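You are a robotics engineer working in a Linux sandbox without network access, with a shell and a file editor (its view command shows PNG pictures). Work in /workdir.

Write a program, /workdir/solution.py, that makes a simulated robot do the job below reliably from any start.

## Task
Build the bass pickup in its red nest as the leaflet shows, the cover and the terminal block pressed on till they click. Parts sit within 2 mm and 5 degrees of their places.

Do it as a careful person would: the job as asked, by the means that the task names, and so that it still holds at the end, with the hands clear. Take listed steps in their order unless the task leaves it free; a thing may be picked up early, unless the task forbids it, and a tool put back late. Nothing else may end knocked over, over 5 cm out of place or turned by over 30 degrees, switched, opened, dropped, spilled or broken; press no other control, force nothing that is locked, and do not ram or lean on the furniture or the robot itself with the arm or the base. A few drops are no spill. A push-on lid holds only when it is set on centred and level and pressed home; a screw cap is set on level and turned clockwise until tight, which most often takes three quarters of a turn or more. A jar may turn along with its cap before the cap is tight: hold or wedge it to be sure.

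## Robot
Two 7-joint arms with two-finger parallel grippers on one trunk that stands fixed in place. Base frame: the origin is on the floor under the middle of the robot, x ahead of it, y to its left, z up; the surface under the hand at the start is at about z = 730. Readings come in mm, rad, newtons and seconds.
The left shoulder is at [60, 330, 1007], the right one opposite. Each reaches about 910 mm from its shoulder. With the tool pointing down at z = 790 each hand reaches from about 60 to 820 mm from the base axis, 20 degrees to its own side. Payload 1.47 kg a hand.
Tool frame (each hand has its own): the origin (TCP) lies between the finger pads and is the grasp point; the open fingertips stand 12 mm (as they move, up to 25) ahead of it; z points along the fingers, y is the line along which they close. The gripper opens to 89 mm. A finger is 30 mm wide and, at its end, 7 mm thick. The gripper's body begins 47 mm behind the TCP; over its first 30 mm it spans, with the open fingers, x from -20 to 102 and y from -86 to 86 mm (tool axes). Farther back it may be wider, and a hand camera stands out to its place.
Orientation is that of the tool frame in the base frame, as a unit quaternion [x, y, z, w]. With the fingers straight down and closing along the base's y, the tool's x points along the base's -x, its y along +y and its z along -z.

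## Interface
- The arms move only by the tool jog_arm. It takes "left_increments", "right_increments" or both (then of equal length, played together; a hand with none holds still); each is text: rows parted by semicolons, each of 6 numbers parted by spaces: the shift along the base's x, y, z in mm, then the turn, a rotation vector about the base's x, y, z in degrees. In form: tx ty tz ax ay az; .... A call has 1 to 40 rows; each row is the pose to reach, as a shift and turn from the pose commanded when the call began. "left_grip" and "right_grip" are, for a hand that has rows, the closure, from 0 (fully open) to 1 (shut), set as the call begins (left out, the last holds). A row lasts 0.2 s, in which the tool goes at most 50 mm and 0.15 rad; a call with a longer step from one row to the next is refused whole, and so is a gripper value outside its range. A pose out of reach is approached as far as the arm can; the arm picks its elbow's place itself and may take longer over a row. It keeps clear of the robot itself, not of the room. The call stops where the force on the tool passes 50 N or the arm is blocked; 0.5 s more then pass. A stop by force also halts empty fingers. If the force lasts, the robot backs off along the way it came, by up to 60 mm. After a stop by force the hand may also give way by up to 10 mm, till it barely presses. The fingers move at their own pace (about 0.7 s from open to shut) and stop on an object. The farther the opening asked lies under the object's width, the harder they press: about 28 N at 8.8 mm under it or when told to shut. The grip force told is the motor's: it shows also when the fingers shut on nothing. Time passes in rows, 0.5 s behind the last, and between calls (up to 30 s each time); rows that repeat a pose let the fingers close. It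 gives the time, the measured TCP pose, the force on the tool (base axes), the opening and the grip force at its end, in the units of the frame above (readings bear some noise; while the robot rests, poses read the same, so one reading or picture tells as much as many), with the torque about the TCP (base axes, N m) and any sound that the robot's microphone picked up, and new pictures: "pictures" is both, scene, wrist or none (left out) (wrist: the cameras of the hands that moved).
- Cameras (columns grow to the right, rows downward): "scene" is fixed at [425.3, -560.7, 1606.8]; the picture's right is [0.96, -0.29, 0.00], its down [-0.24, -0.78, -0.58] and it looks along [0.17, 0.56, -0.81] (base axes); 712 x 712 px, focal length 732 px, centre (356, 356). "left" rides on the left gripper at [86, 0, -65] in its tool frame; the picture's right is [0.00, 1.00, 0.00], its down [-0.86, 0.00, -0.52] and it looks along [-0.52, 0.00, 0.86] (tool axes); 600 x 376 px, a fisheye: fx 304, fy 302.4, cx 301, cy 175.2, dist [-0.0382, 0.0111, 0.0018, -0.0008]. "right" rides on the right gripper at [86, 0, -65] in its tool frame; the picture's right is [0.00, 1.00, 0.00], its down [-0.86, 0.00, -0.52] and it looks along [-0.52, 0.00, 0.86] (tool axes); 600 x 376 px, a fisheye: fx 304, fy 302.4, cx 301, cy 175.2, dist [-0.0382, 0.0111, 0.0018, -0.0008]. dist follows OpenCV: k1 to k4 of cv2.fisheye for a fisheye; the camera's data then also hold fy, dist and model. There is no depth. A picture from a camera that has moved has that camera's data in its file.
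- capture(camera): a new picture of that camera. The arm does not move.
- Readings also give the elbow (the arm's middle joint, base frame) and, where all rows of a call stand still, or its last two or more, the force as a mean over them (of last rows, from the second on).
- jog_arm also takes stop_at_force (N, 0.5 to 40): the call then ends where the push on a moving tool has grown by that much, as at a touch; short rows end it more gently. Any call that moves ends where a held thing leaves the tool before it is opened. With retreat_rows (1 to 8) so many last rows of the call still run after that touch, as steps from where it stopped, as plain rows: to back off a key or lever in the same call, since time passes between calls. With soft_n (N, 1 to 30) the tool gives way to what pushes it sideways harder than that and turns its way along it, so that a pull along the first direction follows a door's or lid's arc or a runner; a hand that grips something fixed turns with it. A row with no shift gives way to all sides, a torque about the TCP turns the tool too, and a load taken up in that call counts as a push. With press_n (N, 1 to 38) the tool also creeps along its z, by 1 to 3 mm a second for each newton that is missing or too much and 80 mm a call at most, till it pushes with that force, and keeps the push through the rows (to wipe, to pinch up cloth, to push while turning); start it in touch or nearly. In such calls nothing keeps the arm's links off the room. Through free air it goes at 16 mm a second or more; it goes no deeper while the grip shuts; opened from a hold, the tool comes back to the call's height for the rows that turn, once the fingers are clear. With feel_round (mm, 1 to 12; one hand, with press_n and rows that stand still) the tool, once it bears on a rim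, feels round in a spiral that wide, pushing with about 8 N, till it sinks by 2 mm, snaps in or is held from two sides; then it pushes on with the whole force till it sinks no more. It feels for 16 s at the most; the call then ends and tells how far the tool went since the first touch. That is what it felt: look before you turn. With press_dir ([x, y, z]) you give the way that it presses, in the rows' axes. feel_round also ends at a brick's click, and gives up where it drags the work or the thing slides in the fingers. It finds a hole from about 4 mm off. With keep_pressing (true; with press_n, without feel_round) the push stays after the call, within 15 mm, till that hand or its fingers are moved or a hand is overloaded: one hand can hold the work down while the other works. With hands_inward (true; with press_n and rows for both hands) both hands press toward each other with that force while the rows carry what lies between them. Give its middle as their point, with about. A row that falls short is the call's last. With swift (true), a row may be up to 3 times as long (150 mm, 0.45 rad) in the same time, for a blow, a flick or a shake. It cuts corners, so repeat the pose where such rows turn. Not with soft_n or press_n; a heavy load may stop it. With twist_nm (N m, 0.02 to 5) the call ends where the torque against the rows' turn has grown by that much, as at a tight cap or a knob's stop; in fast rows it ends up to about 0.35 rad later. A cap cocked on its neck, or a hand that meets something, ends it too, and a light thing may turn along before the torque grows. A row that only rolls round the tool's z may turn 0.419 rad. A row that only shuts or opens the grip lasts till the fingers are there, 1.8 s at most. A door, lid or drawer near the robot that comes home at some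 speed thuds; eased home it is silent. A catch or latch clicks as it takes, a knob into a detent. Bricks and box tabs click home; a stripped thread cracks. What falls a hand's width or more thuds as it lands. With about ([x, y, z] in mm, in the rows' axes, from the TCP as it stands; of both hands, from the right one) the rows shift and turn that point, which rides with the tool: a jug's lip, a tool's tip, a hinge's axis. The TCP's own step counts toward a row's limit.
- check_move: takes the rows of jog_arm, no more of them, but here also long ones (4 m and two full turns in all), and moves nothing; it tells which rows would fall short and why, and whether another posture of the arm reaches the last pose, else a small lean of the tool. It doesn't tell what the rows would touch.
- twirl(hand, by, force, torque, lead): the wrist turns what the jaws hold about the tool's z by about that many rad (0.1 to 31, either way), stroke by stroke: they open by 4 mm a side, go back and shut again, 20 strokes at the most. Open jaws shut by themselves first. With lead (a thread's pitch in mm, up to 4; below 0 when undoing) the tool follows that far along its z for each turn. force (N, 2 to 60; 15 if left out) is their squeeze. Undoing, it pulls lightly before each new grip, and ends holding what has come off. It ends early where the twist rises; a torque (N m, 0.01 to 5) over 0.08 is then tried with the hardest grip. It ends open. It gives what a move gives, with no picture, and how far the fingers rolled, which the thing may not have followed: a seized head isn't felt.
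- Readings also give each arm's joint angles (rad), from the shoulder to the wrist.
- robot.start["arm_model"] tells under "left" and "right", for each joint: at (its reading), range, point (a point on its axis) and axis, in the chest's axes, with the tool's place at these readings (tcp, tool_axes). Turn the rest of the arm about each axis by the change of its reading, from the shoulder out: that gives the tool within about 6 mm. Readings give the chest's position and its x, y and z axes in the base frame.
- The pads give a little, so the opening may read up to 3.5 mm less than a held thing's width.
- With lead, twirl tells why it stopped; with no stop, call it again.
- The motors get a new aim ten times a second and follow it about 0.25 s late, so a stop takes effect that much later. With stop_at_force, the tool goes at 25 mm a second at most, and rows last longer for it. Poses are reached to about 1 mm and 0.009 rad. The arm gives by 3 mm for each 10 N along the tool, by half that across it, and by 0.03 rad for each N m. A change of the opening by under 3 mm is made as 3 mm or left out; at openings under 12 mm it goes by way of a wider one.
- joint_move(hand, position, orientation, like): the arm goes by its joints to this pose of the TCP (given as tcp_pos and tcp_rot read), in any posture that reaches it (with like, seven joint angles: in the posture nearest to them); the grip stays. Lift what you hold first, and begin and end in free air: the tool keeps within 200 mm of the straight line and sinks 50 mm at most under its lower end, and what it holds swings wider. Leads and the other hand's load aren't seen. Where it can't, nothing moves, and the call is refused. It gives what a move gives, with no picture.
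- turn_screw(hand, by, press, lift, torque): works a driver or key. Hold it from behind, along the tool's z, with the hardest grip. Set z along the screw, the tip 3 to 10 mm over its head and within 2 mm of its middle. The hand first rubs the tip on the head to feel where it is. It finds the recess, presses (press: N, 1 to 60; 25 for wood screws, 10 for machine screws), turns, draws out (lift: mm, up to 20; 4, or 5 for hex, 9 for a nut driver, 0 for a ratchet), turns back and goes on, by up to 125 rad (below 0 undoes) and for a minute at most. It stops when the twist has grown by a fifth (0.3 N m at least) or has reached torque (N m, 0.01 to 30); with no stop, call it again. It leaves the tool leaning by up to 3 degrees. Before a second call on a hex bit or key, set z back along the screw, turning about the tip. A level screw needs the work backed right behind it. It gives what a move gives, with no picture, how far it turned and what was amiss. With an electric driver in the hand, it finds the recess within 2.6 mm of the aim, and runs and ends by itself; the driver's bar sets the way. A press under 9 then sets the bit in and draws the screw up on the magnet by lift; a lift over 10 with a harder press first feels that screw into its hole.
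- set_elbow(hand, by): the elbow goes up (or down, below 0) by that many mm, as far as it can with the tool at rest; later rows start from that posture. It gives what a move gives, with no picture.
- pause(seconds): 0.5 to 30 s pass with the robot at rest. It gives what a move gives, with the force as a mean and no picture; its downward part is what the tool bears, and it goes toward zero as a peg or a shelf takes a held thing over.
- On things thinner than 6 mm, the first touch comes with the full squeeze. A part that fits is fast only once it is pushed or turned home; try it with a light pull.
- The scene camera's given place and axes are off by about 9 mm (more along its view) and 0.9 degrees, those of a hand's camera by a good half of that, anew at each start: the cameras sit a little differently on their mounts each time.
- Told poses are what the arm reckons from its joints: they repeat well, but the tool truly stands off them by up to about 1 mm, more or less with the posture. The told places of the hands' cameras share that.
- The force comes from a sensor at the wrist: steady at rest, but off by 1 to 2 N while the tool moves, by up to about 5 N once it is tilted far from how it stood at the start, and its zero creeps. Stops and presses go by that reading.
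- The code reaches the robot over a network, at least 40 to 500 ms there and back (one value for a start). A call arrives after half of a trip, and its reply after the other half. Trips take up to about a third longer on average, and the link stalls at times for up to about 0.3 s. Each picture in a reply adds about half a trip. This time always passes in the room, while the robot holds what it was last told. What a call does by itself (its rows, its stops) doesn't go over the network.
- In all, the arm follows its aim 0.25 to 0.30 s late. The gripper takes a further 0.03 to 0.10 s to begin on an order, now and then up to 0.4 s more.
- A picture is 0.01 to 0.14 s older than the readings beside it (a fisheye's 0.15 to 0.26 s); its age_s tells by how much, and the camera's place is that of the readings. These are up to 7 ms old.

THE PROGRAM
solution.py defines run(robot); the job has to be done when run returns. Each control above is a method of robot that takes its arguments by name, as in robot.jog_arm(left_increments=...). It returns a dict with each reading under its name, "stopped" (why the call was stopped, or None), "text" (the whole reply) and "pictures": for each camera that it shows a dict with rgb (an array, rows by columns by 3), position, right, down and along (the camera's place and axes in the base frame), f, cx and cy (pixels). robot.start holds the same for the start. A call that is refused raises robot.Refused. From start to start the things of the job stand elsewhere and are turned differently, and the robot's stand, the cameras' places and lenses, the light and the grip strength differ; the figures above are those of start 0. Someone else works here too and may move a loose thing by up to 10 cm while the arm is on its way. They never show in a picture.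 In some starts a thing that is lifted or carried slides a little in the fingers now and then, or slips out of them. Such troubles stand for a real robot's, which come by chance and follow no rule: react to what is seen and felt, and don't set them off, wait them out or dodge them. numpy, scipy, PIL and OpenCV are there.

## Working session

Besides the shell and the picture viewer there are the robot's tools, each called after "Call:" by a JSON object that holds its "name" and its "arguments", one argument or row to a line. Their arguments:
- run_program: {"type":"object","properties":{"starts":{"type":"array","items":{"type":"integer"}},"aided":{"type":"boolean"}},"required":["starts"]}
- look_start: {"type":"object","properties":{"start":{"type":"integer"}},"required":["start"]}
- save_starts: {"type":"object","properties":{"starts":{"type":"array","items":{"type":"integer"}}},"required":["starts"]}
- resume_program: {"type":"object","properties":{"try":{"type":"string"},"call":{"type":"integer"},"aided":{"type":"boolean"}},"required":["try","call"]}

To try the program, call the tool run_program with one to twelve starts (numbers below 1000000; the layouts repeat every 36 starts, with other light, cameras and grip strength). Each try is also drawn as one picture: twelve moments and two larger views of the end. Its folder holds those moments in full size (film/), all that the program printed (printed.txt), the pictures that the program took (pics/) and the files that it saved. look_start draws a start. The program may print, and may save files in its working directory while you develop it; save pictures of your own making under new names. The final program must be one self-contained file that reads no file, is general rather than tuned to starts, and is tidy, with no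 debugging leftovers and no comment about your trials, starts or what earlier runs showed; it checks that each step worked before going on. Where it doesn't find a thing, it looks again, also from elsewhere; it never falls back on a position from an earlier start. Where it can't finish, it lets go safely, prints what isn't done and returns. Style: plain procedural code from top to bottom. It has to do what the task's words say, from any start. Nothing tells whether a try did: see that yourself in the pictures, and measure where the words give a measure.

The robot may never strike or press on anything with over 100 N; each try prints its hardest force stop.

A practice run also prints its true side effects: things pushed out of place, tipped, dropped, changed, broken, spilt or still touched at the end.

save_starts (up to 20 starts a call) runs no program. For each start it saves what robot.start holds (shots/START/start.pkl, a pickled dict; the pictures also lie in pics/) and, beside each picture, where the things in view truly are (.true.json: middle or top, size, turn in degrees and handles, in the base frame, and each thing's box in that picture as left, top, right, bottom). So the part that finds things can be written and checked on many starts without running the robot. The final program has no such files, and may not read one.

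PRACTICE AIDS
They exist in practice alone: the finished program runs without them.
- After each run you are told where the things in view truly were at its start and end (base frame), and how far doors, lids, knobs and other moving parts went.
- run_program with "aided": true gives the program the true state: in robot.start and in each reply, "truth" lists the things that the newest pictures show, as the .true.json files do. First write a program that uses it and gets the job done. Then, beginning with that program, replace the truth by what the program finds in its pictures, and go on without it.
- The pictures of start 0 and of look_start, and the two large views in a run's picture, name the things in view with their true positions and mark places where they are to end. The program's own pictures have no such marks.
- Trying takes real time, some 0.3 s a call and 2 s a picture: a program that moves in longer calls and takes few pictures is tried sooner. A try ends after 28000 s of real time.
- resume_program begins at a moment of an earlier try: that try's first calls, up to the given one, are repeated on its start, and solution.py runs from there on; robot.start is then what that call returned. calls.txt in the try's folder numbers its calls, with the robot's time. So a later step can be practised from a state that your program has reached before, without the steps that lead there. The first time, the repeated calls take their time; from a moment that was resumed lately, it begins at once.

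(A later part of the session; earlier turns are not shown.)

View /workdir/v/a.png

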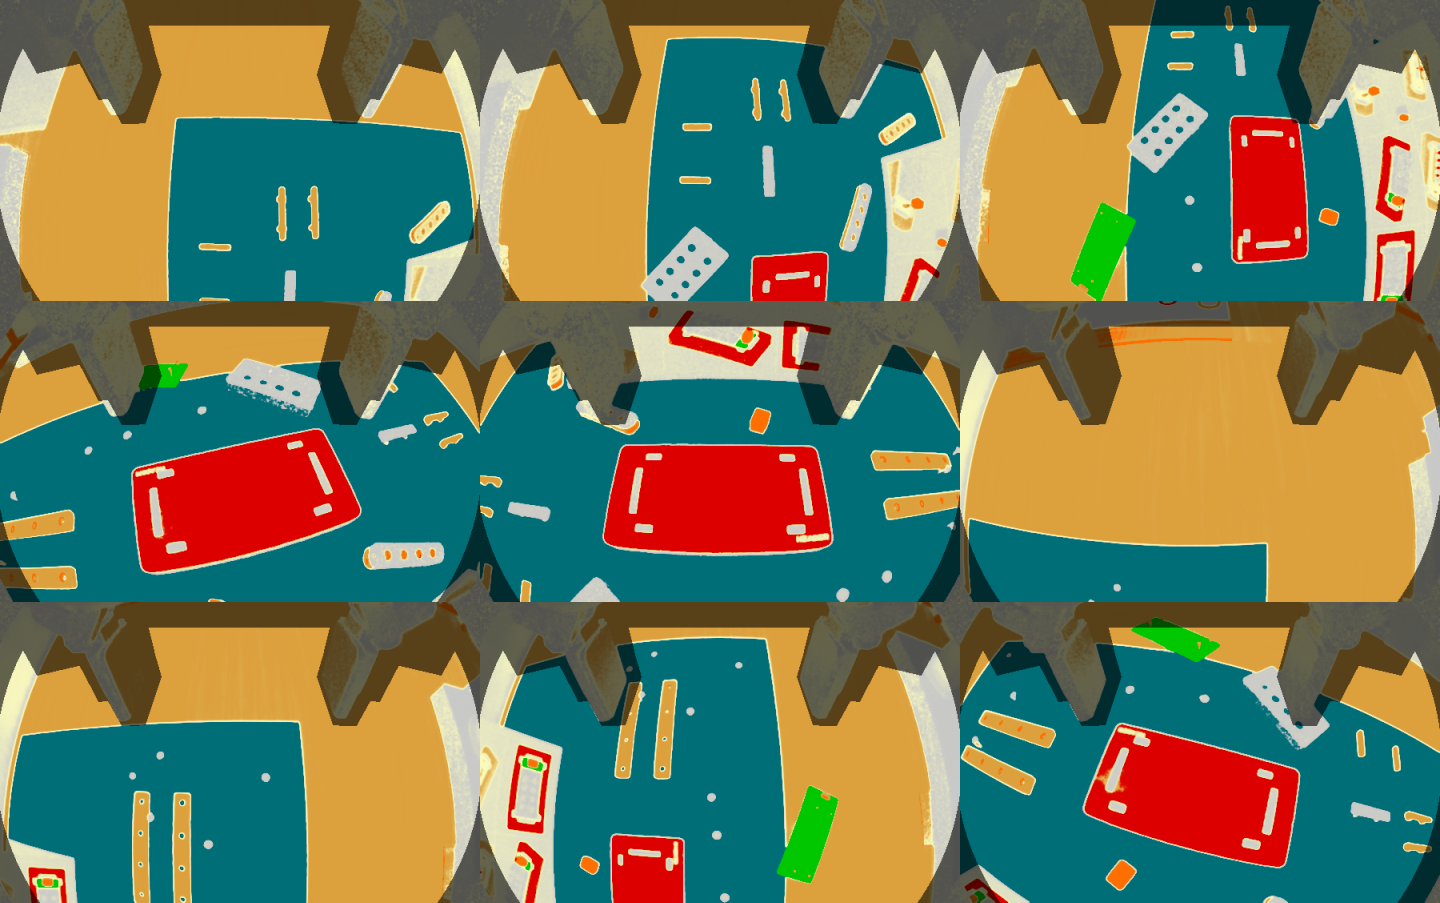

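```bash
cd /workdir && ls && cat mk.sh && cat src/a_geometry.py src/b_parts.py
```

```text
base.py
cal10.npy
cs.py
d10.py
dev_fit.py
dev_world.py
dv.py
ex.py
g1.py
g2.py
g3.py
geo.py
lib.py
mk.sh
mont.py
pics
runs
shots
solution.py
src
start0
t1.py
t2.py
t3.py
t4.py
t_plan.py
tr.py
v
vd.py
#!/bin/bash
# mk.sh [extra files]: build solution.py
cd /workdir; cat src/*.py "$@" > solution.py; python3 -m pyflakes solution.py 2>/dev/null | head; python3 -c "compile(open('solution.py').read(),'s','exec')"; wc -l solution.py
import cv2
import numpy as np
from scipy import ndimage
from scipy.spatial.transform import Rotation

X, Y, Z = np.eye(3)


# ---------------------------------------------------------------- frames (4 x 4, mm)

def frame(place=(0, 0, 0), axes=None):
    pose = np.eye(4)
    pose[:3, 3] = place
    if axes is not None:
        pose[:3, :3] = axes
    return pose


def turn(axis, degrees):
    return frame(axes=cv2.Rodrigues(np.asarray(axis, float) * np.radians(degrees))[0])


def shift(x=0.0, y=0.0, z=0.0):
    return frame((x, y, z))


def inverse(pose):
    return frame(-pose[:3, :3].T @ pose[:3, 3], pose[:3, :3].T)


def carry(pose, points):
    return np.asarray(points, float) @ pose[:3, :3].T + pose[:3, 3]


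def nudge(six):
    """The frame of a shift (mm) and a rotation vector (degrees)."""
    return frame(six[:3], cv2.Rodrigues(np.radians(np.asarray(six[3:6], float)))[0])


def turn_between(start, goal):
    """Rotation vector (degrees, base axes) that takes one frame's axes to another's."""
    return np.degrees(Rotation.from_matrix(goal[:3, :3] @ start[:3, :3].T).as_rotvec())


def unit(vectors):
    vectors = np.asarray(vectors, float)
    return vectors / (np.linalg.norm(vectors, axis=-1, keepdims=True) + 1e-12)


def heading(direction):
    return np.degrees(np.arctan2(direction[1], direction[0]))


def lean(direction):
    """Degrees between a direction and straight up."""
    return np.degrees(np.arccos(np.clip(unit(direction)[2], -1, 1)))


# ---------------------------------------------------------------- lenses

def to_pixels(lens, points):
    """Pixels of points given in the camera's own frame."""
    x, y, z = points[..., 0], points[..., 1], points[..., 2]
    if lens["dist"] is None:
        scale = 1 / np.maximum(z, 1e-6)
    else:
        radius = np.hypot(x, y) + 1e-9
        angle = np.arctan2(radius, z)
        square, (k1, k2, k3, k4) = np.minimum(angle, 1.5) ** 2, lens["dist"]
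        scale = angle * (1 + square * (k1 + square * (k2 + square * (k3 + square * k4)))) / radius
    return np.stack([lens["cx"] + lens["fx"] * scale * x, lens["cy"] + lens["fy"] * scale * y], -1)


def to_rays(lens, pixels):
    """Unit rays of pixels, in the camera's own frame."""
    pixels = np.asarray(pixels, float)
    x = (pixels[..., 0] - lens["cx"]) / lens["fx"]
    y = (pixels[..., 1] - lens["cy"]) / lens["fy"]
    if lens["dist"] is None:
        return unit(np.stack([x, y, np.ones_like(x)], -1))
    bent = np.hypot(x, y) + 1e-9
    angle = bent
    for _ in range(6):
        angle = bent / np.polyval([*lens["dist"][::-1], 1], angle ** 2)
    return np.stack([np.sin(angle) * x / bent, np.sin(angle) * y / bent, np.cos(angle)], -1)


def sample(image, pixels):
    """Values of an image at an array of pixels of any shape."""
    flat = np.clip(pixels, -5, 5000).reshape(-1, 2).astype(np.float32)
    count = len(flat)
    flat = np.concatenate([flat, np.zeros((-count % 1024 or 1024, 2), np.float32)]).reshape(-1, 1024, 2)
    values = cv2.remap(image, flat, None, cv2.INTER_LINEAR, borderMode=cv2.BORDER_REPLICATE)
    return values.reshape(-1, *image.shape[2:])[:count].reshape(*pixels.shape[:-1], *image.shape[2:])


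# ---------------------------------------------------------------- edge models
# An edge model is an array with one row for each sample: its place, the edge's
# direction, the normals of the two faces that meet there, and, for the flank
# of a rod, the rod's signed radius.

def edge(start, end, face_a, face_b, step=2.0, radius=0.0):
    start, end = np.asarray(start, float), np.asarray(end, float)
    count = max(2, int(np.linalg.norm(end - start) / step + 0.37))
    places = start + (end - start) * ((np.arange(count) + 0.5) / count)[:, None]
    rest = np.r_[unit(end - start), face_a, face_b, radius]
    return np.hstack([places, np.tile(rest, (count, 1))])


def arc(x, y, z, radius, face=Z, outward=1, span=(0, 360), count=20):
    angles = np.radians(span[0] + (span[1] - span[0]) * (np.arange(count) + 0.5) / count)
    spokes = np.stack([np.cos(angles), np.sin(angles), np.zeros(count)], 1)
    return np.hstack([spokes * radius + (x, y, z), np.cross(Z, spokes), np.tile(face, (count, 1)),
                      spokes * outward, np.zeros((count, 1))])


def rim(x, y, z, length, width, corner=0.0, face=Z, outward=1, step=2.0):
    """The outline of a level rectangle with rounded corners."""
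    a, b = length / 2, width / 2
    clip = max(corner, 0.6)
    pieces = []
    for s in (1, -1):
        pieces.append(edge((x - a + clip, y + s * b, z), (x + a - clip, y + s * b, z), face, Y * s * outward, step))
        pieces.append(edge((x + s * a, y - b + clip, z), (x + s * a, y + b - clip, z), face, X * s * outward,
                           min(step, width / 6)))
    if corner > 2.5:
        for k, (sx, sy) in enumerate(((1, 1), (-1, 1), (-1, -1), (1, -1))):
            pieces.append(arc(x + sx * (a - corner), y + sy * (b - corner), z, corner, face, outward,
                              (90 * k, 90 * k + 90), 8 if corner > 7 else 3))
    return np.vstack(pieces)


def rod(x, y, low, high, radius, step=1.5):
    return np.vstack([edge((x, y, low), (x, y, high), Z, -Z, step, s * radius) for s in (1, -1)])


def cuboid(x, y, low, high, length, width, step=2.0):
    posts = [edge((x + sx * length / 2, y + sy * width / 2, low + 0.5),
                  (x + sx * length / 2, y + sy * width / 2, high - 0.5), X * sx, Y * sy, step)
             for sx in (1, -1) for sy in (1, -1)]
    return np.vstack([rim(x, y, high, length, width, step=step),
                      rim(x, y, low, length, width, face=-Z, step=step), *posts])


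def box(x, y, low, high, length, width):
    """A solid block, as its frame and half sizes."""
    return shift(x, y, (low + high) / 2), np.array([length, width, high - low]) / 2


def moved(pose, boxes, grow=0.0):
    return [(pose @ centre, half + grow) for centre, half in boxes]


def hidden(eye, points, boxes):
    """Which points have one of the boxes between them and the eye."""
    result = np.zeros(len(points), bool)
    for centre, half in boxes:
        back = inverse(centre)
        origin = carry(back, eye)
        way = carry(back, points) - origin
        way[np.abs(way) < 1e-9] = 1e-9
        near, far = (-half - origin) / way, (half - origin) / way
        enter, leave = np.minimum(near, far).max(1), np.maximum(near, far).min(1)
        result |= (enter < leave) & (enter < 1) & (leave > 0)
    return result


def gap_to(points, boxes):
    """Distance of each point from the nearest box, negative inside it."""
    result = np.full(len(points), 1e3)
    for centre, half in boxes:
        over = np.abs(carry(inverse(centre), points)) - half
        result = np.minimum(result, np.linalg.norm(np.maximum(over, 0), axis=1) + np.minimum(over.max(1), 0))
    return result


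def lift_needed(tools, boxes, around):
    """For each tool frame, how far it must rise before its boxes clear the boxes around (below 0: room to spare)."""
    placed = tools[:, None] @ np.array([centre for centre, _ in boxes])
    halves = np.array([half for _, half in boxes])
    stands, sizes = np.array([centre for centre, _ in around]), np.array([half for _, half in around])
    extents = (np.abs(placed[..., :3, :3]) @ halves[..., None])[..., 0]
    spans = (np.abs(stands[:, :3, :3]) @ sizes[..., None])[..., 0]
    apart = placed[:, :, None, :3, 3] - stands[:, :3, 3]
    apart[..., :2] = np.abs(apart[..., :2])
    n, b, m = np.nonzero((apart < extents[:, :, None] + spans + (0, 0, 20)).all(-1))
    own, other = placed[n, b, :3, :3], stands[m, :3, :3]
    a, c = own.transpose(0, 2, 1), other.transpose(0, 2, 1)
    axes = np.concatenate([a, c, np.cross(a[:, :, None], c[:, None]).reshape(-1, 9, 3)], 1)
    touch = np.abs(axes @ own) @ halves[b, :, None] + np.abs(axes @ other) @ sizes[m, :, None] + 1e-4
    offset = axes @ (placed[n, b, :3, 3] - stands[m, :3, 3])[..., None]
    rate = np.where(np.abs(axes[..., 2:]) < 1e-9, 1e-9, axes[..., 2:])
    first, second = ((-touch - offset) / rate)[..., 0], ((touch - offset) / rate)[..., 0]
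    low, high = np.minimum(first, second).max(1), np.maximum(first, second).min(1)
    result = np.full(len(tools), -20.0)
    np.maximum.at(result, n[low < high], high[low < high])
    return result


# ---------------------------------------------------------------- the parts
# A part's frame lies in the middle of its body, with z up as the part sits in the
# pickup. The jaws take it across y. The nest's frame lies on its top, amid its guides,
# with x toward the header's end.

SIZE = {"baseplate": (126.4, 54, 5), "spacer": (62, 6, 6), "magnet": (62, 12, 6),
        "cream": (95, 22, 13), "black": (95, 22, 13), "pole": (9, 9, 22),
        "cover": (101.5, 52.2, 19.4), "block": (12, 22, 15)}
MIDDLE, ROW, PITCH, PIN, SIDE_POCKET, HEADER = -10.0, 11.7, 19.05, 42.7, 20.2, 54.5
HOLES = [(k - 1.5) * PITCH for k in range(4)]
NEST_HEIGHT, MAT_HEIGHT = 22.0, 10.0

# The leaflet's steps: each part's name and its seat (the baseplate's on the nest, the others' on the baseplate).
SEATS = {"baseplate": shift(0, 0, 2.5),
         "spacer 1": shift(MIDDLE, SIDE_POCKET, 3), "spacer 2": shift(MIDDLE, -SIDE_POCKET, 3),
         "magnet": shift(MIDDLE, 0, 3),
         "cream bobbin": shift(MIDDLE, ROW, 12.5), "black bobbin": shift(MIDDLE, -ROW, 12.5),
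         **{f"pole {k + 1}": shift(MIDDLE + HOLES[k % 4], ROW if k < 4 else -ROW, 13.5) for k in range(8)},
         "cover": shift(MIDDLE, 0, 12.2), "block": shift(HEADER, 0, 10)}

# How far above its seat a part first meets what guides it, and from how high it may slide home alone.
ENTRY = {"baseplate": 3.7, "spacer": 2.5, "magnet": 2.5, "cream": 11.5, "black": 11.5,
         "pole": 16.5, "cover": 16.5, "block": 7.0}
SLIDE = {"baseplate": 0.5, "spacer": 0.6, "magnet": 0.6, "cream": 6.5, "black": 6.5,
         "pole": 10.0, "cover": 0.0, "block": 0.0}


def kind_of(name):
    return name.split()[0]


def edges_of_nest():
    guides = [rim(s * 67, 0, 3.7, 6, 40) for s in (1, -1)]
    guides += [rim(s * 55.7, t * 30.8, 3.7, 13.5, 6) for s in (1, -1) for t in (1, -1)]
    return np.vstack([rim(-2, 0, 0, 176, 90, 6, step=3), *guides])


def edges_of_baseplate():
    length, width, _ = SIZE["baseplate"]
    pieces = [rim(0, 0, 2.5, length, width, 3), rim(0, 0, -2.5, length, width, 3, face=-Z),
              cuboid(HEADER, 0, 2.5, 9.5, 5, 15, 1.2), rim(MIDDLE, 0, 2.5, 63.2, 13.1, outward=-1, step=3)]
    for s in (1, -1):
        pieces.append(rim(MIDDLE, s * SIDE_POCKET, 2.5, 63.2, 7, outward=-1, step=3))
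        pieces += [rod(MIDDLE + t * PIN, s * ROW, 3.5, 14.5, 1.5) for t in (1, -1)]
    return np.vstack(pieces)


def edges_of_bobbin():
    return np.vstack([rim(0, 0, 6.5, 95, 22, 9), rim(0, 0, -6.5, 95, 22, 9, face=-Z),
                      *[arc(x, 0, 6.5, 5, outward=-1) for x in HOLES],
                      *[arc(s * PIN, 0, 6.5, 2, outward=-1, count=8) for s in (1, -1)]])


def edges_of_cover():
    length, width, height = SIZE["cover"]
    return np.vstack([rim(0, 0, height / 2, length, width, 3), rim(0, 0, -height / 2, length, width, 3, face=-Z),
                      *[arc(x, s * ROW, height / 2, 5.5, outward=-1, count=16) for x in HOLES for s in (1, -1)]])


def edges_of_pole():
    return np.vstack([arc(0, 0, 11, 4, count=24), arc(0, 0, -11, 4, face=-Z, count=24), rod(0, 0, -9.5, 9.5, 4.5)])


EDGES = {"nest": edges_of_nest(), "baseplate": edges_of_baseplate(),
         "spacer": cuboid(0, 0, -3, 3, 62, 6), "magnet": cuboid(0, 0, -3, 3, 62, 12),
         "cream": edges_of_bobbin(), "black": edges_of_bobbin(), "pole": edges_of_pole(),
         "cover": edges_of_cover(), "block": cuboid(0, 0, -7.5, 7.5, 12, 22, 1.2)}

SOLIDS = {kind: [(frame(), np.array(size) / 2)] for kind, size in SIZE.items()}
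SOLIDS["baseplate"] += [box(HEADER, 0, 2.5, 9.5, 5, 15)]
SOLIDS["baseplate"] += [box(MIDDLE + t * PIN, s * ROW, 2.5, 17.5, 3, 3) for s in (1, -1) for t in (1, -1)]
SOLIDS["nest"] = [box(-2, 0, -NEST_HEIGHT, 0, 176, 90), *[box(s * 67, 0, 0, 3.7, 6, 40) for s in (1, -1)],
                  *[box(s * 55.7, t * 30.8, 0, 3.7, 13.5, 6) for s in (1, -1) for t in (1, -1)]]


def spins_of(kind):
    """The turns about its own z that leave a part looking the same."""
    step = {"baseplate": 360, "pole": 15}.get(kind, 180)
    return np.array([turn(Z, angle) for angle in range(0, 360, step)])


def roll_of(pose):
    """How many degrees a part is rolled about its y, away from upright, to the nearest quarter turn."""
    return int(90 * round(np.degrees(np.arctan2(-pose[2, 0], pose[2, 2])) / 90)) % 360


def half_height(kind, pose):
    return np.abs(pose[2, :3]) @ SIZE[kind] / 2
```

```bash
cd /workdir && cat src/c_motion.py src/e_planning.py
```

```text
# ---------------------------------------------------------------- what is known

HANDS = ("right", "left")
SIDE = {"left": 1, "right": -1}
DOWN = turn(Y, 180)
MOUNT = frame((86.2, 0, -65), np.array([[0, 1, 0], [-0.8563, 0, -0.5165], [-0.5165, 0, 0.8563]]).T)
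ELBOW_OUT = [-1.0, 1.5, 2.0, 1.96, -1.3, 1.95, -2.1]
FULL_OPEN = 89.0

session = {}    # the robot, and the hand that is at work
arms = {}       # for each hand: its last readings and its camera's calibration
bench = {}      # the nest, the mat and the fixed things around them
loose = {}      # for each kind, the poses of the parts that lie about
fitted = {}     # for each part that is in, its pose on the baseplate (the baseplate's on the nest)


def pose_in_nest(name):
    on_nest = bench["nest"] @ fitted["baseplate"]
    return on_nest if name == "baseplate" else on_nest @ fitted[name]


def assembly(without=()):
    boxes = moved(bench["nest"], SOLIDS["nest"])
    for name in fitted:
        if name not in without:
            boxes += moved(pose_in_nest(name), SOLIDS[kind_of(name)])
    return boxes


def obstacles(beside=None):
    """Boxes for all that a hand could hit. The part at the given pose gets no margin."""
    if "nest" not in bench:
        return [box(650, 0, 600, 800, 900, 1400)]
    boxes = bench["floors"] + bench["fixtures"] + assembly()
    for kind, poses in loose.items():
        for pose in poses:
            boxes += moved(pose, SOLIDS[kind], 0 if pose is beside else np.array([2.5, 2.5, 1.0]))
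    return boxes


# ---------------------------------------------------------------- the arms

def fingertip(width):
    """How far the fingertips stand ahead of the TCP at an opening."""
    return np.sqrt(55 ** 2 - (width / 2 - 9) ** 2) - 29.6


def hand_boxes(narrow, wide):
    """Boxes, in the tool's frame, for all that the hand fills between two openings."""
    tip = fingertip(np.clip(18, narrow, wide))
    boxes = [box(0, 0, -47, tip - 40, 40, wide + 72), box(0, 0, -77, -47, 42, 172), box(82, 0, -110, -47, 44, 50),
             box(0, 0, -140, -77, 90, 130), box(0, 0, -200, -140, 160, 160), box(0, 0, -320, -200, 220, 220)]
    inner = narrow / 2 + 0.3
    for outer, back, front in ((wide / 2 + 7.6, tip - 16.5, tip), (wide / 2 + 12.6, tip - 40, tip - 16)):
        boxes += [box(0, s * (inner + outer) / 2, back, front, 30, outer - inner) for s in (1, -1)]
    return boxes


def to_shoulder(hand, tools):
    """From the wrist to the shoulder, for one tool frame or a stack of them."""
    return np.array([60, 330 * SIDE[hand], 1007]) - (tools[..., :3, 3] - 246.8 * tools[..., :3, 2])


def wrist_angle(hand, tools):
    """The angle (degrees) that the last joint would take, with the elbow held out to the side."""
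    way = to_shoulder(hand, tools)
    bend = np.sqrt(np.maximum(361 ** 2 - np.sum(way ** 2, -1, keepdims=True) / 4, 0))
    elbow = 0.55 * way + 0.8 * bend * SIDE[hand] * unit(np.cross(way, Z))
    seen = np.arctan2(np.sum(elbow * tools[..., :3, 1], -1), np.sum(elbow * tools[..., :3, 0], -1))
    return (SIDE[hand] * np.degrees(seen) + 10.6) % 360 - 180


def strain(hand, tools):
    """How awkward tool frames are for an arm: zero at ease, infinite out of reach."""
    way = to_shoulder(hand, tools)
    span = np.linalg.norm(way, axis=-1)
    along = np.sum(way * tools[..., :3, 2], -1)
    stretch = np.hypot(along, np.sqrt(span ** 2 - along ** 2) - 76)
    wrist = np.abs(wrist_angle(hand, tools))
    cost = (np.maximum(stretch - 615, 0) / 20) ** 2 + (np.maximum(wrist - 130, 0) / 15) ** 2
    cost = cost + (np.maximum(along / span - 0.3, 0) / 0.2) ** 2 + (np.maximum(380 - span, 0) / 40) ** 2
    return np.where((stretch > 641) | (wrist > 158) | (along > 0.65 * span) | (span < 300), np.inf, cost)


def note(reply):
    """Take over a reply's readings, and return a view for each hand camera's picture in it."""
    views = {}
    for hand, arm in arms.items():
        told = frame(reply[hand + "_tcp_pos"], Rotation.from_quat(reply[hand + "_tcp_rot"]).as_matrix())
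        picture = reply["pictures"].get(hand)
        if picture:
            axes = Rotation.from_matrix(np.array([picture["right"], picture["down"], picture["along"]]).T)
            finer = frame(picture["position"], axes.as_matrix()) @ inverse(MOUNT)
            arm["biases"].append(finer[:3, 3] - told[:3, 3])
            told = finer
        else:
            told[:3, 3] += np.mean(arm["biases"][-6:], 0) if arm["biases"] else 0
        arm.update(told=told, width=reply[hand + "_width"], force=np.array(reply[hand + "_force"]),
                   wrist=np.degrees(reply[hand + "_joint angles"][6]))
        if picture:
            views[hand] = {"hand": hand, "told": told, "width": arm["width"], "rgb": picture["rgb"],
                           "light": (picture["rgb"].astype(np.float32) / 255) ** 2.2,
                           "fx": picture["f"], "fy": picture["fy"], "cx": picture["cx"], "cy": picture["cy"],
                           "dist": list(picture["dist"])}
    return views


def tool(hand):
    return frame(arms[hand]["offset"]) @ arms[hand]["told"]


def raised(pose, height):
    return shift(z=height) @ pose


def between(start, goal, step=45.0):
    """Frames on the straight, shortest way to a goal, each within one row of the last."""
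    way, swing = goal[:3, 3] - start[:3, 3], turn_between(start, goal)
    count = max(1, int(np.ceil(max(np.linalg.norm(way) / step, np.linalg.norm(swing) / 8))))
    return [frame(start[:3, 3] + way * k / count, (turn(swing, k / count) @ start)[:3, :3])
            for k in range(1, count + 1)]


def rows_text(start, frames):
    rows = [np.r_[pose[:3, 3] - start[:3, 3], turn_between(start, pose)] for pose in frames]
    return "; ".join(" ".join(f"{value:.3f}" for value in row) for row in rows)


def jog(hand, frames, opening=None, look=False, **options):
    """Move a hand through frames. Returns the reply, with the view under "view" if one was asked for."""
    frames = list(frames) + [frames[-1]] * (2 if look else 0)
    start = tool(hand)
    if opening is not None:
        options[hand + "_grip"] = float(np.clip(1 - opening / FULL_OPEN, 0, 1))
    while True:
        options[hand + "_increments"] = rows_text(start, frames[:40])
        last = len(frames) <= 40
        reply = session["robot"].jog_arm(pictures="wrist" if look and last else "none", **options)
        reply["view"] = note(reply).get(hand)
        if last or reply["stopped"]:
            return reply
        start, frames = tool(hand), frames[40:]


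def route(hand, start, goal, wrist):
    """Frames from start to goal, with the hand turning the way round that its wrist allows."""
    swing = np.cross(start[:3, 2], goal[:3, 2])
    swing = unit(swing) * np.degrees(np.arctan2(np.linalg.norm(swing), start[:3, 2] @ goal[:3, 2]))
    twist = heading((turn(swing, 1) @ start)[:3, :3].T @ goal[:3, 0])
    twist += 360 * round((SIDE[hand] * (wrist - wrist_angle(hand, goal)) - twist) / 360)
    way = goal[:3, 3] - start[:3, 3]
    count = int(max(np.linalg.norm(way) / 40, (abs(twist) + np.linalg.norm(swing)) / 7.9)) + 1
    return np.array([frame(start[:3, 3] + way * part, (turn(swing, part) @ start @ turn(Z, twist * part))[:3, :3])
                     for part in np.arange(count + 1) / count])


def safe_route(hand, goal, boxes):
    """A route that rises over all in its way, and swerves toward the robot round what is too tall."""
    start = tool(hand)
    straight = route(hand, start, goal, arms[hand]["wrist"])
    boxes, around = moved(frame(), boxes, 5.0), obstacles()
    choices = []
    for swerve in (0, 40, 80, 130):
        path = straight.copy()
        path[:, 0, 3] -= swerve * np.sin(np.linspace(0, np.pi, len(path))) ** 0.5
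        needed = path[:, 2, 3] + lift_needed(path, boxes, around) + 6
        needed = ndimage.maximum_filter1d(np.maximum(needed, path[:, 2, 3]), 3, mode="nearest")
        path[:, 2, 3] = np.minimum(np.maximum.accumulate(needed), np.maximum.accumulate(needed[::-1])[::-1])
        excess = path[:, 2, 3].max() - straight[:, 2, 3].max()
        choices.append((max(excess - 60, 0) + 0.1 * swerve + 20 * np.isinf(strain(hand, path)).sum(), path))
        if choices[-1][0] <= 0.1 * swerve:
            break
    path = min(choices, key=lambda choice: choice[0])[1]
    frames = between(start, path[0], 15) + [path[0]] if path[0][2, 3] > start[2, 3] + 0.5 else []
    for here, there in zip(path[:-1], path[1:]):
        frames += between(here, there)
    return frames + (between(path[-1], goal, 20) if path[-1][2, 3] > goal[2, 3] + 0.01 else [])


def travel(hand, goal, opening=None, load=(), look=False):
    """Bring a hand to a goal through free air, after the other hand has made room."""
    other = session.get("hand")
    session["hand"] = hand
    if other not in (None, hand):
        park(other)
    width = arms[hand]["width"]
    boxes = hand_boxes(*sorted((width, width if opening is None else opening))) + list(load)
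    return jog(hand, safe_route(hand, goal, boxes), opening, look)


def park(hand):
    """Take an empty hand out to its own side, turning it only as far as needed."""
    goals = np.array([shift(400, 470 * SIDE[hand], 950) @ turn(Z, yaw) @ DOWN for yaw in range(0, 360, 15)])
    angles = wrist_angle(hand, goals)
    goal = goals[np.argmin(np.abs(angles - np.clip(arms[hand]["wrist"], -110, 110)))]
    width = arms[hand]["width"]
    jog(hand, safe_route(hand, goal, hand_boxes(width, width)))


def viewpoint(hands, point, distance, yaw=None):
    """The hand and the tool frame from which a camera sees a point best, from about that yaw if one is given."""
    aim = MOUNT @ turn(X, 6) @ shift(z=distance)
    around, choices = obstacles(), []
    for hand in hands:
        across = unit(np.cross(Z, to_shoulder(hand, frame(point))))
        for tilt in (0, 10, 20, 30, 40):
            for angle in range(0, 360, 15):
                pose = turn(across, tilt) @ turn(Z, angle) @ DOWN
                pose[:3, 3] = point - (pose @ aim)[:3, 3]
                steep = lean(-(pose @ aim)[:3, 2])
                away = (np.linalg.norm(turn_between(tool(hand), pose)) / 150 if yaw is None
                        else abs((angle - yaw + 180) % 360 - 180) / 20)
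                choices.append((strain(hand, pose) + tilt / 10 + (steep / 30) ** 2 + away
                                + (0 if hand == session.get("hand") else 1), hand, pose))
    clear = lift_needed(np.array([pose for _, _, pose in choices]), hand_boxes(12, FULL_OPEN), around) < -12
    cost, hand, pose = min((choice for choice, ok in zip(choices, clear) if ok), key=lambda choice: choice[0])
    return (hand, pose) if np.isfinite(cost) else (None, None)


def get_ready(robot):
    """Take the first readings and swing both elbows out, which lets each hand cross the middle."""
    for known in (session, arms, bench, loose, fitted):
        known.clear()
    session["robot"] = robot
    for hand in HANDS:
        arms[hand] = {"biases": [], "offset": np.zeros(3), "mount": MOUNT}
    note(robot.start)
    for hand in ("left", "right"):
        note(robot.joint_move(hand=hand, position=[450, 380 * SIDE[hand], 980], orientation=[0, 1, 0, 0],
                              like=ELBOW_OUT))


def survey_pose(hand, y):
    """The tool frame that puts a hand's camera high over the bench at that y."""
    pose = turn(Z, 90 * SIDE[hand]) @ turn(Y, 15) @ DOWN
    pose[:3, 3] = np.array([620, y, 1045]) - (pose @ MOUNT)[:3, 3]
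    return pose


# ---------------------------------------------------------------- planning a move

DEPTHS = {"baseplate": (4.3, 3.4, 2.6), "spacer": (3, 5), "magnet": (3, 5), "cream": (10, 7, 4.5),
          "black": (10, 7, 4.5), "pole": (8.2, 12, 16), "cover": (14, 9), "block": (11.2, 9, 6.5)}
LOOK_HEIGHT = 45.0


def release_opening(kind):
    return max(SIZE[kind][1] + 4.5, 12.5)


def grasps(kind, roll, tilts):
    """Costs and tool frames (in the part's frame) of the ways to hold a part that lies with this roll.

    A positive tilt leans the hand so that its camera rises."""
    length, width, height = SIZE[kind]
    rest = turn(Y, -roll)
    top = half_height(kind, turn(Y, roll))
    xs = np.arange(-1, 1.1) if kind == "pole" else np.arange(0.5 - length / 2, length / 2)
    face = np.stack(np.meshgrid(xs, [0], np.arange(0.25 - height / 2, height / 2, 0.5)), -1).reshape(-1, 3)
    offsets = (0, -8, 8, -16, 16) if length > 20 else np.arange(-8, 8.1, 2 if roll else 4)
    found = []
    for tilt in tilts:
        slope = abs(np.sin(np.radians(tilt)))
        for depth in (d for d in DEPTHS[kind] if d < 2 * top):
            anchor = min(15, 0.4 * depth / max(slope, 1e-3))
            for offset in offsets:
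                hold = (shift(offset, 0, top - depth + anchor * slope) @ turn(Y, tilt) @ DOWN
                        @ shift(np.sign(tilt) * (15 - anchor), 0, -fingertip(width)))
                for grasp in (rest @ hold, rest @ turn(Z, 180) @ hold):
                    on_pad = carry(inverse(grasp), face)
                    on_pad = (np.abs(on_pad[:, 0]) < 15) & (on_pad[:, 2] < fingertip(width))
                    if on_pad.sum() >= 16:
                        lever = abs(carry(turn(Y, roll), face[on_pad])[:, 0].mean())
                        cost = 60 / on_pad.sum() + lever / 6 + abs(offset) / 20 + (tilt / 12) ** 2 * (1 if tilt > 0 else 2)
                        found.append((cost, grasp))
    return np.array([cost for cost, _ in found]), np.array([grasp for _, grasp in found])


def best_move(kind, pose, holds, goals, goal_costs, slide):
    """The cheapest way for one hand to take a part and let it go at most `slide` above one of the goals."""
    width = SIZE[kind][1]
    costs, holds = holds
    spins = spins_of(kind)[:12] if kind == "pole" and not roll_of(pose) else np.array([frame()])
    takes = (pose @ spins)[None] @ holds[:, None]
    around = obstacles(beside=pose)
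    rest = [solid for solid in around if not any(np.allclose(solid[0], own[0]) for own in moved(pose, SOLIDS[kind]))]
    take_costs = np.array([np.maximum(strain(hand, takes), strain(hand, raised(takes, LOOK_HEIGHT)))
                           + (0 if hand == session.get("hand") else 0.3) for hand in HANDS]) + costs[:, None]
    bounds = take_costs.min(2)
    best = {"cost": np.inf}
    for h, g in zip(*np.unravel_index(np.argsort(bounds, axis=None), bounds.shape)):
        if bounds[h, g] + goal_costs.min() >= best["cost"]:
            break
        puts = goals @ holds[g]
        put_costs = goal_costs + np.maximum(strain(HANDS[h], puts), strain(HANDS[h], raised(puts, 25)))
        keep = np.flatnonzero(bounds[h, g] + put_costs < best["cost"])
        if not len(keep):
            continue
        openings = (max(width + 10, 15), release_opening(kind))
        lifts = np.array([lift_needed(takes[g], hand_boxes(width, opening), around) for opening in openings])
        options = np.where(lifts < -0.5, take_costs[h, g] + [[0], [2]], np.inf)
        o, s = np.unravel_index(options.argmin(), options.shape)
        keep = keep[options[o, s] + put_costs[keep] < best["cost"]]
        if not len(keep):
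            continue
        drops = np.maximum(lift_needed(puts[keep], hand_boxes(width, release_opening(kind)), rest) + 0.4, 0)
        totals = np.where(drops <= slide, options[o, s] + put_costs[keep] + drops * 2 / (slide + 1), np.inf)
        k = totals.argmin()
        if totals[k] < best["cost"]:
            best = {"cost": totals[k], "hand": HANDS[h], "take": takes[g, s], "grasp": holds[g],
                    "opening": openings[o], "goal": goals[keep[k]], "drop": drops[k]}
    return best if np.isfinite(best["cost"]) else None


def seat_of(name):
    return (bench["nest"] if name == "baseplate" else pose_in_nest("baseplate")) @ SEATS[name]


def free_spots(name, pose, roll):
    """Poses on the mat, with their costs, from which the next move of a part with this roll is easy."""
    kind = kind_of(name)
    mat, mat_half = bench["floors"][1]
    level = mat[2, 3] + mat_half[2]
    own = moved(pose, SOLIDS[kind])
    around = [solid for solid in obstacles(beside=pose) if not any(np.allclose(solid[0], mine[0]) for mine in own)]
    points = np.stack(np.meshgrid(np.arange(420, 720, 10), np.arange(-320, 321, 10), [level + 4]), -1).reshape(-1, 3)
    room = np.minimum(gap_to(points, around[2:]), (mat_half - np.abs(carry(inverse(mat), points)))[:, :2].min(1) + 8)
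    awkward = np.maximum(45 - room, 0) / 10 + np.hypot(points[:, 0] - 520, points[:, 1] / 2) / 80
    chosen = []
    for k in np.argsort(np.where(room > 22, awkward, np.inf))[:np.sum(room > 22)]:
        if len(chosen) < 40 and all(np.linalg.norm(points[k] - points[j]) > 28 for j in chosen):
            chosen.append(k)
    rolled = turn(Y, roll)
    goals = np.array([shift(*points[k, :2], level + half_height(kind, rolled)) @ turn(Z, yaw) @ rolled
                      for k in chosen for yaw in range(0, 360, 30)]).reshape(-1, 4, 4)
    costs = np.repeat(awkward[chosen], 12)
    seat = seat_of(name)
    hands = HANDS if roll else [min(HANDS, key=lambda hand: np.linalg.norm(to_shoulder(hand, seat @ DOWN)))]
    hold_costs, holds = grasps(kind, roll, (50,) if roll else (0,))
    tops = [hold for hold in holds[np.argsort(hold_costs)] if not roll or hold[2, 2] < 0 or roll == 180][:2]
    onward = np.full(len(goals), np.inf)
    for hold in tops:
        clear = lift_needed(goals @ hold, hand_boxes(SIZE[kind][1], SIZE[kind][1] + 14), around) < 0
        onward = np.minimum(onward, np.where(clear, np.min([strain(hand, goals @ hold) for hand in hands], 0), np.inf))
    footprint = moved(shift(z=0.5), SOLIDS[kind][:1], np.array([5.0, 5.0, 5.0]))
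    on_mat = (np.abs(inverse(mat) @ goals @ [[s * SIZE[kind][0] / 2 for s in (1, -1)], [0, 0], [0, 0], [1, 1]])[:, :2]
              < mat_half[:2, None] - SIZE[kind][1] / 2).all((1, 2))
    costs = costs + onward + np.where(on_mat & (lift_needed(goals, footprint, around[2:]) < 0), 0, np.inf)
    return goals[np.isfinite(costs)], costs[np.isfinite(costs)]


def plan(name, pose):
    """The next move for a part: to its seat if a hand can do that well, else to a better pose on the mat."""
    kind, roll = kind_of(name), roll_of(pose)
    usual = grasps(kind, roll, (0, 7, 14, 20, 26, 33, 40, -7, -14, -20))
    direct = None
    if roll == 0:
        seats = seat_of(name) @ spins_of(kind)
        direct = best_move(kind, pose, usual, seats, np.zeros(len(seats)), SLIDE[kind])
        if direct:
            direct["seat"] = True
            if direct["cost"] < 10:
                return direct
    else:
        goals, costs = free_spots(name, pose, roll - 90)
        if kind == "block" and len(goals):
            short = goals @ turn(Y, 12)
            short[:, 2, 3] += half_height(kind, short[0]) - half_height(kind, goals[0])
            goals, costs = np.concatenate([goals, short]), np.r_[costs, costs + 2]
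        if len(goals):
            move = best_move(kind, pose, grasps(kind, roll, (48, 52, 56, -26, -30, -34)), goals, costs, 3.5)
            if move:
                return move
    goals, costs = free_spots(name, pose, roll)
    move = best_move(kind, pose, usual, goals, costs, 1.0) if len(goals) else None
    return direct if direct and (not move or direct["cost"] < move["cost"] + 3) else move
```

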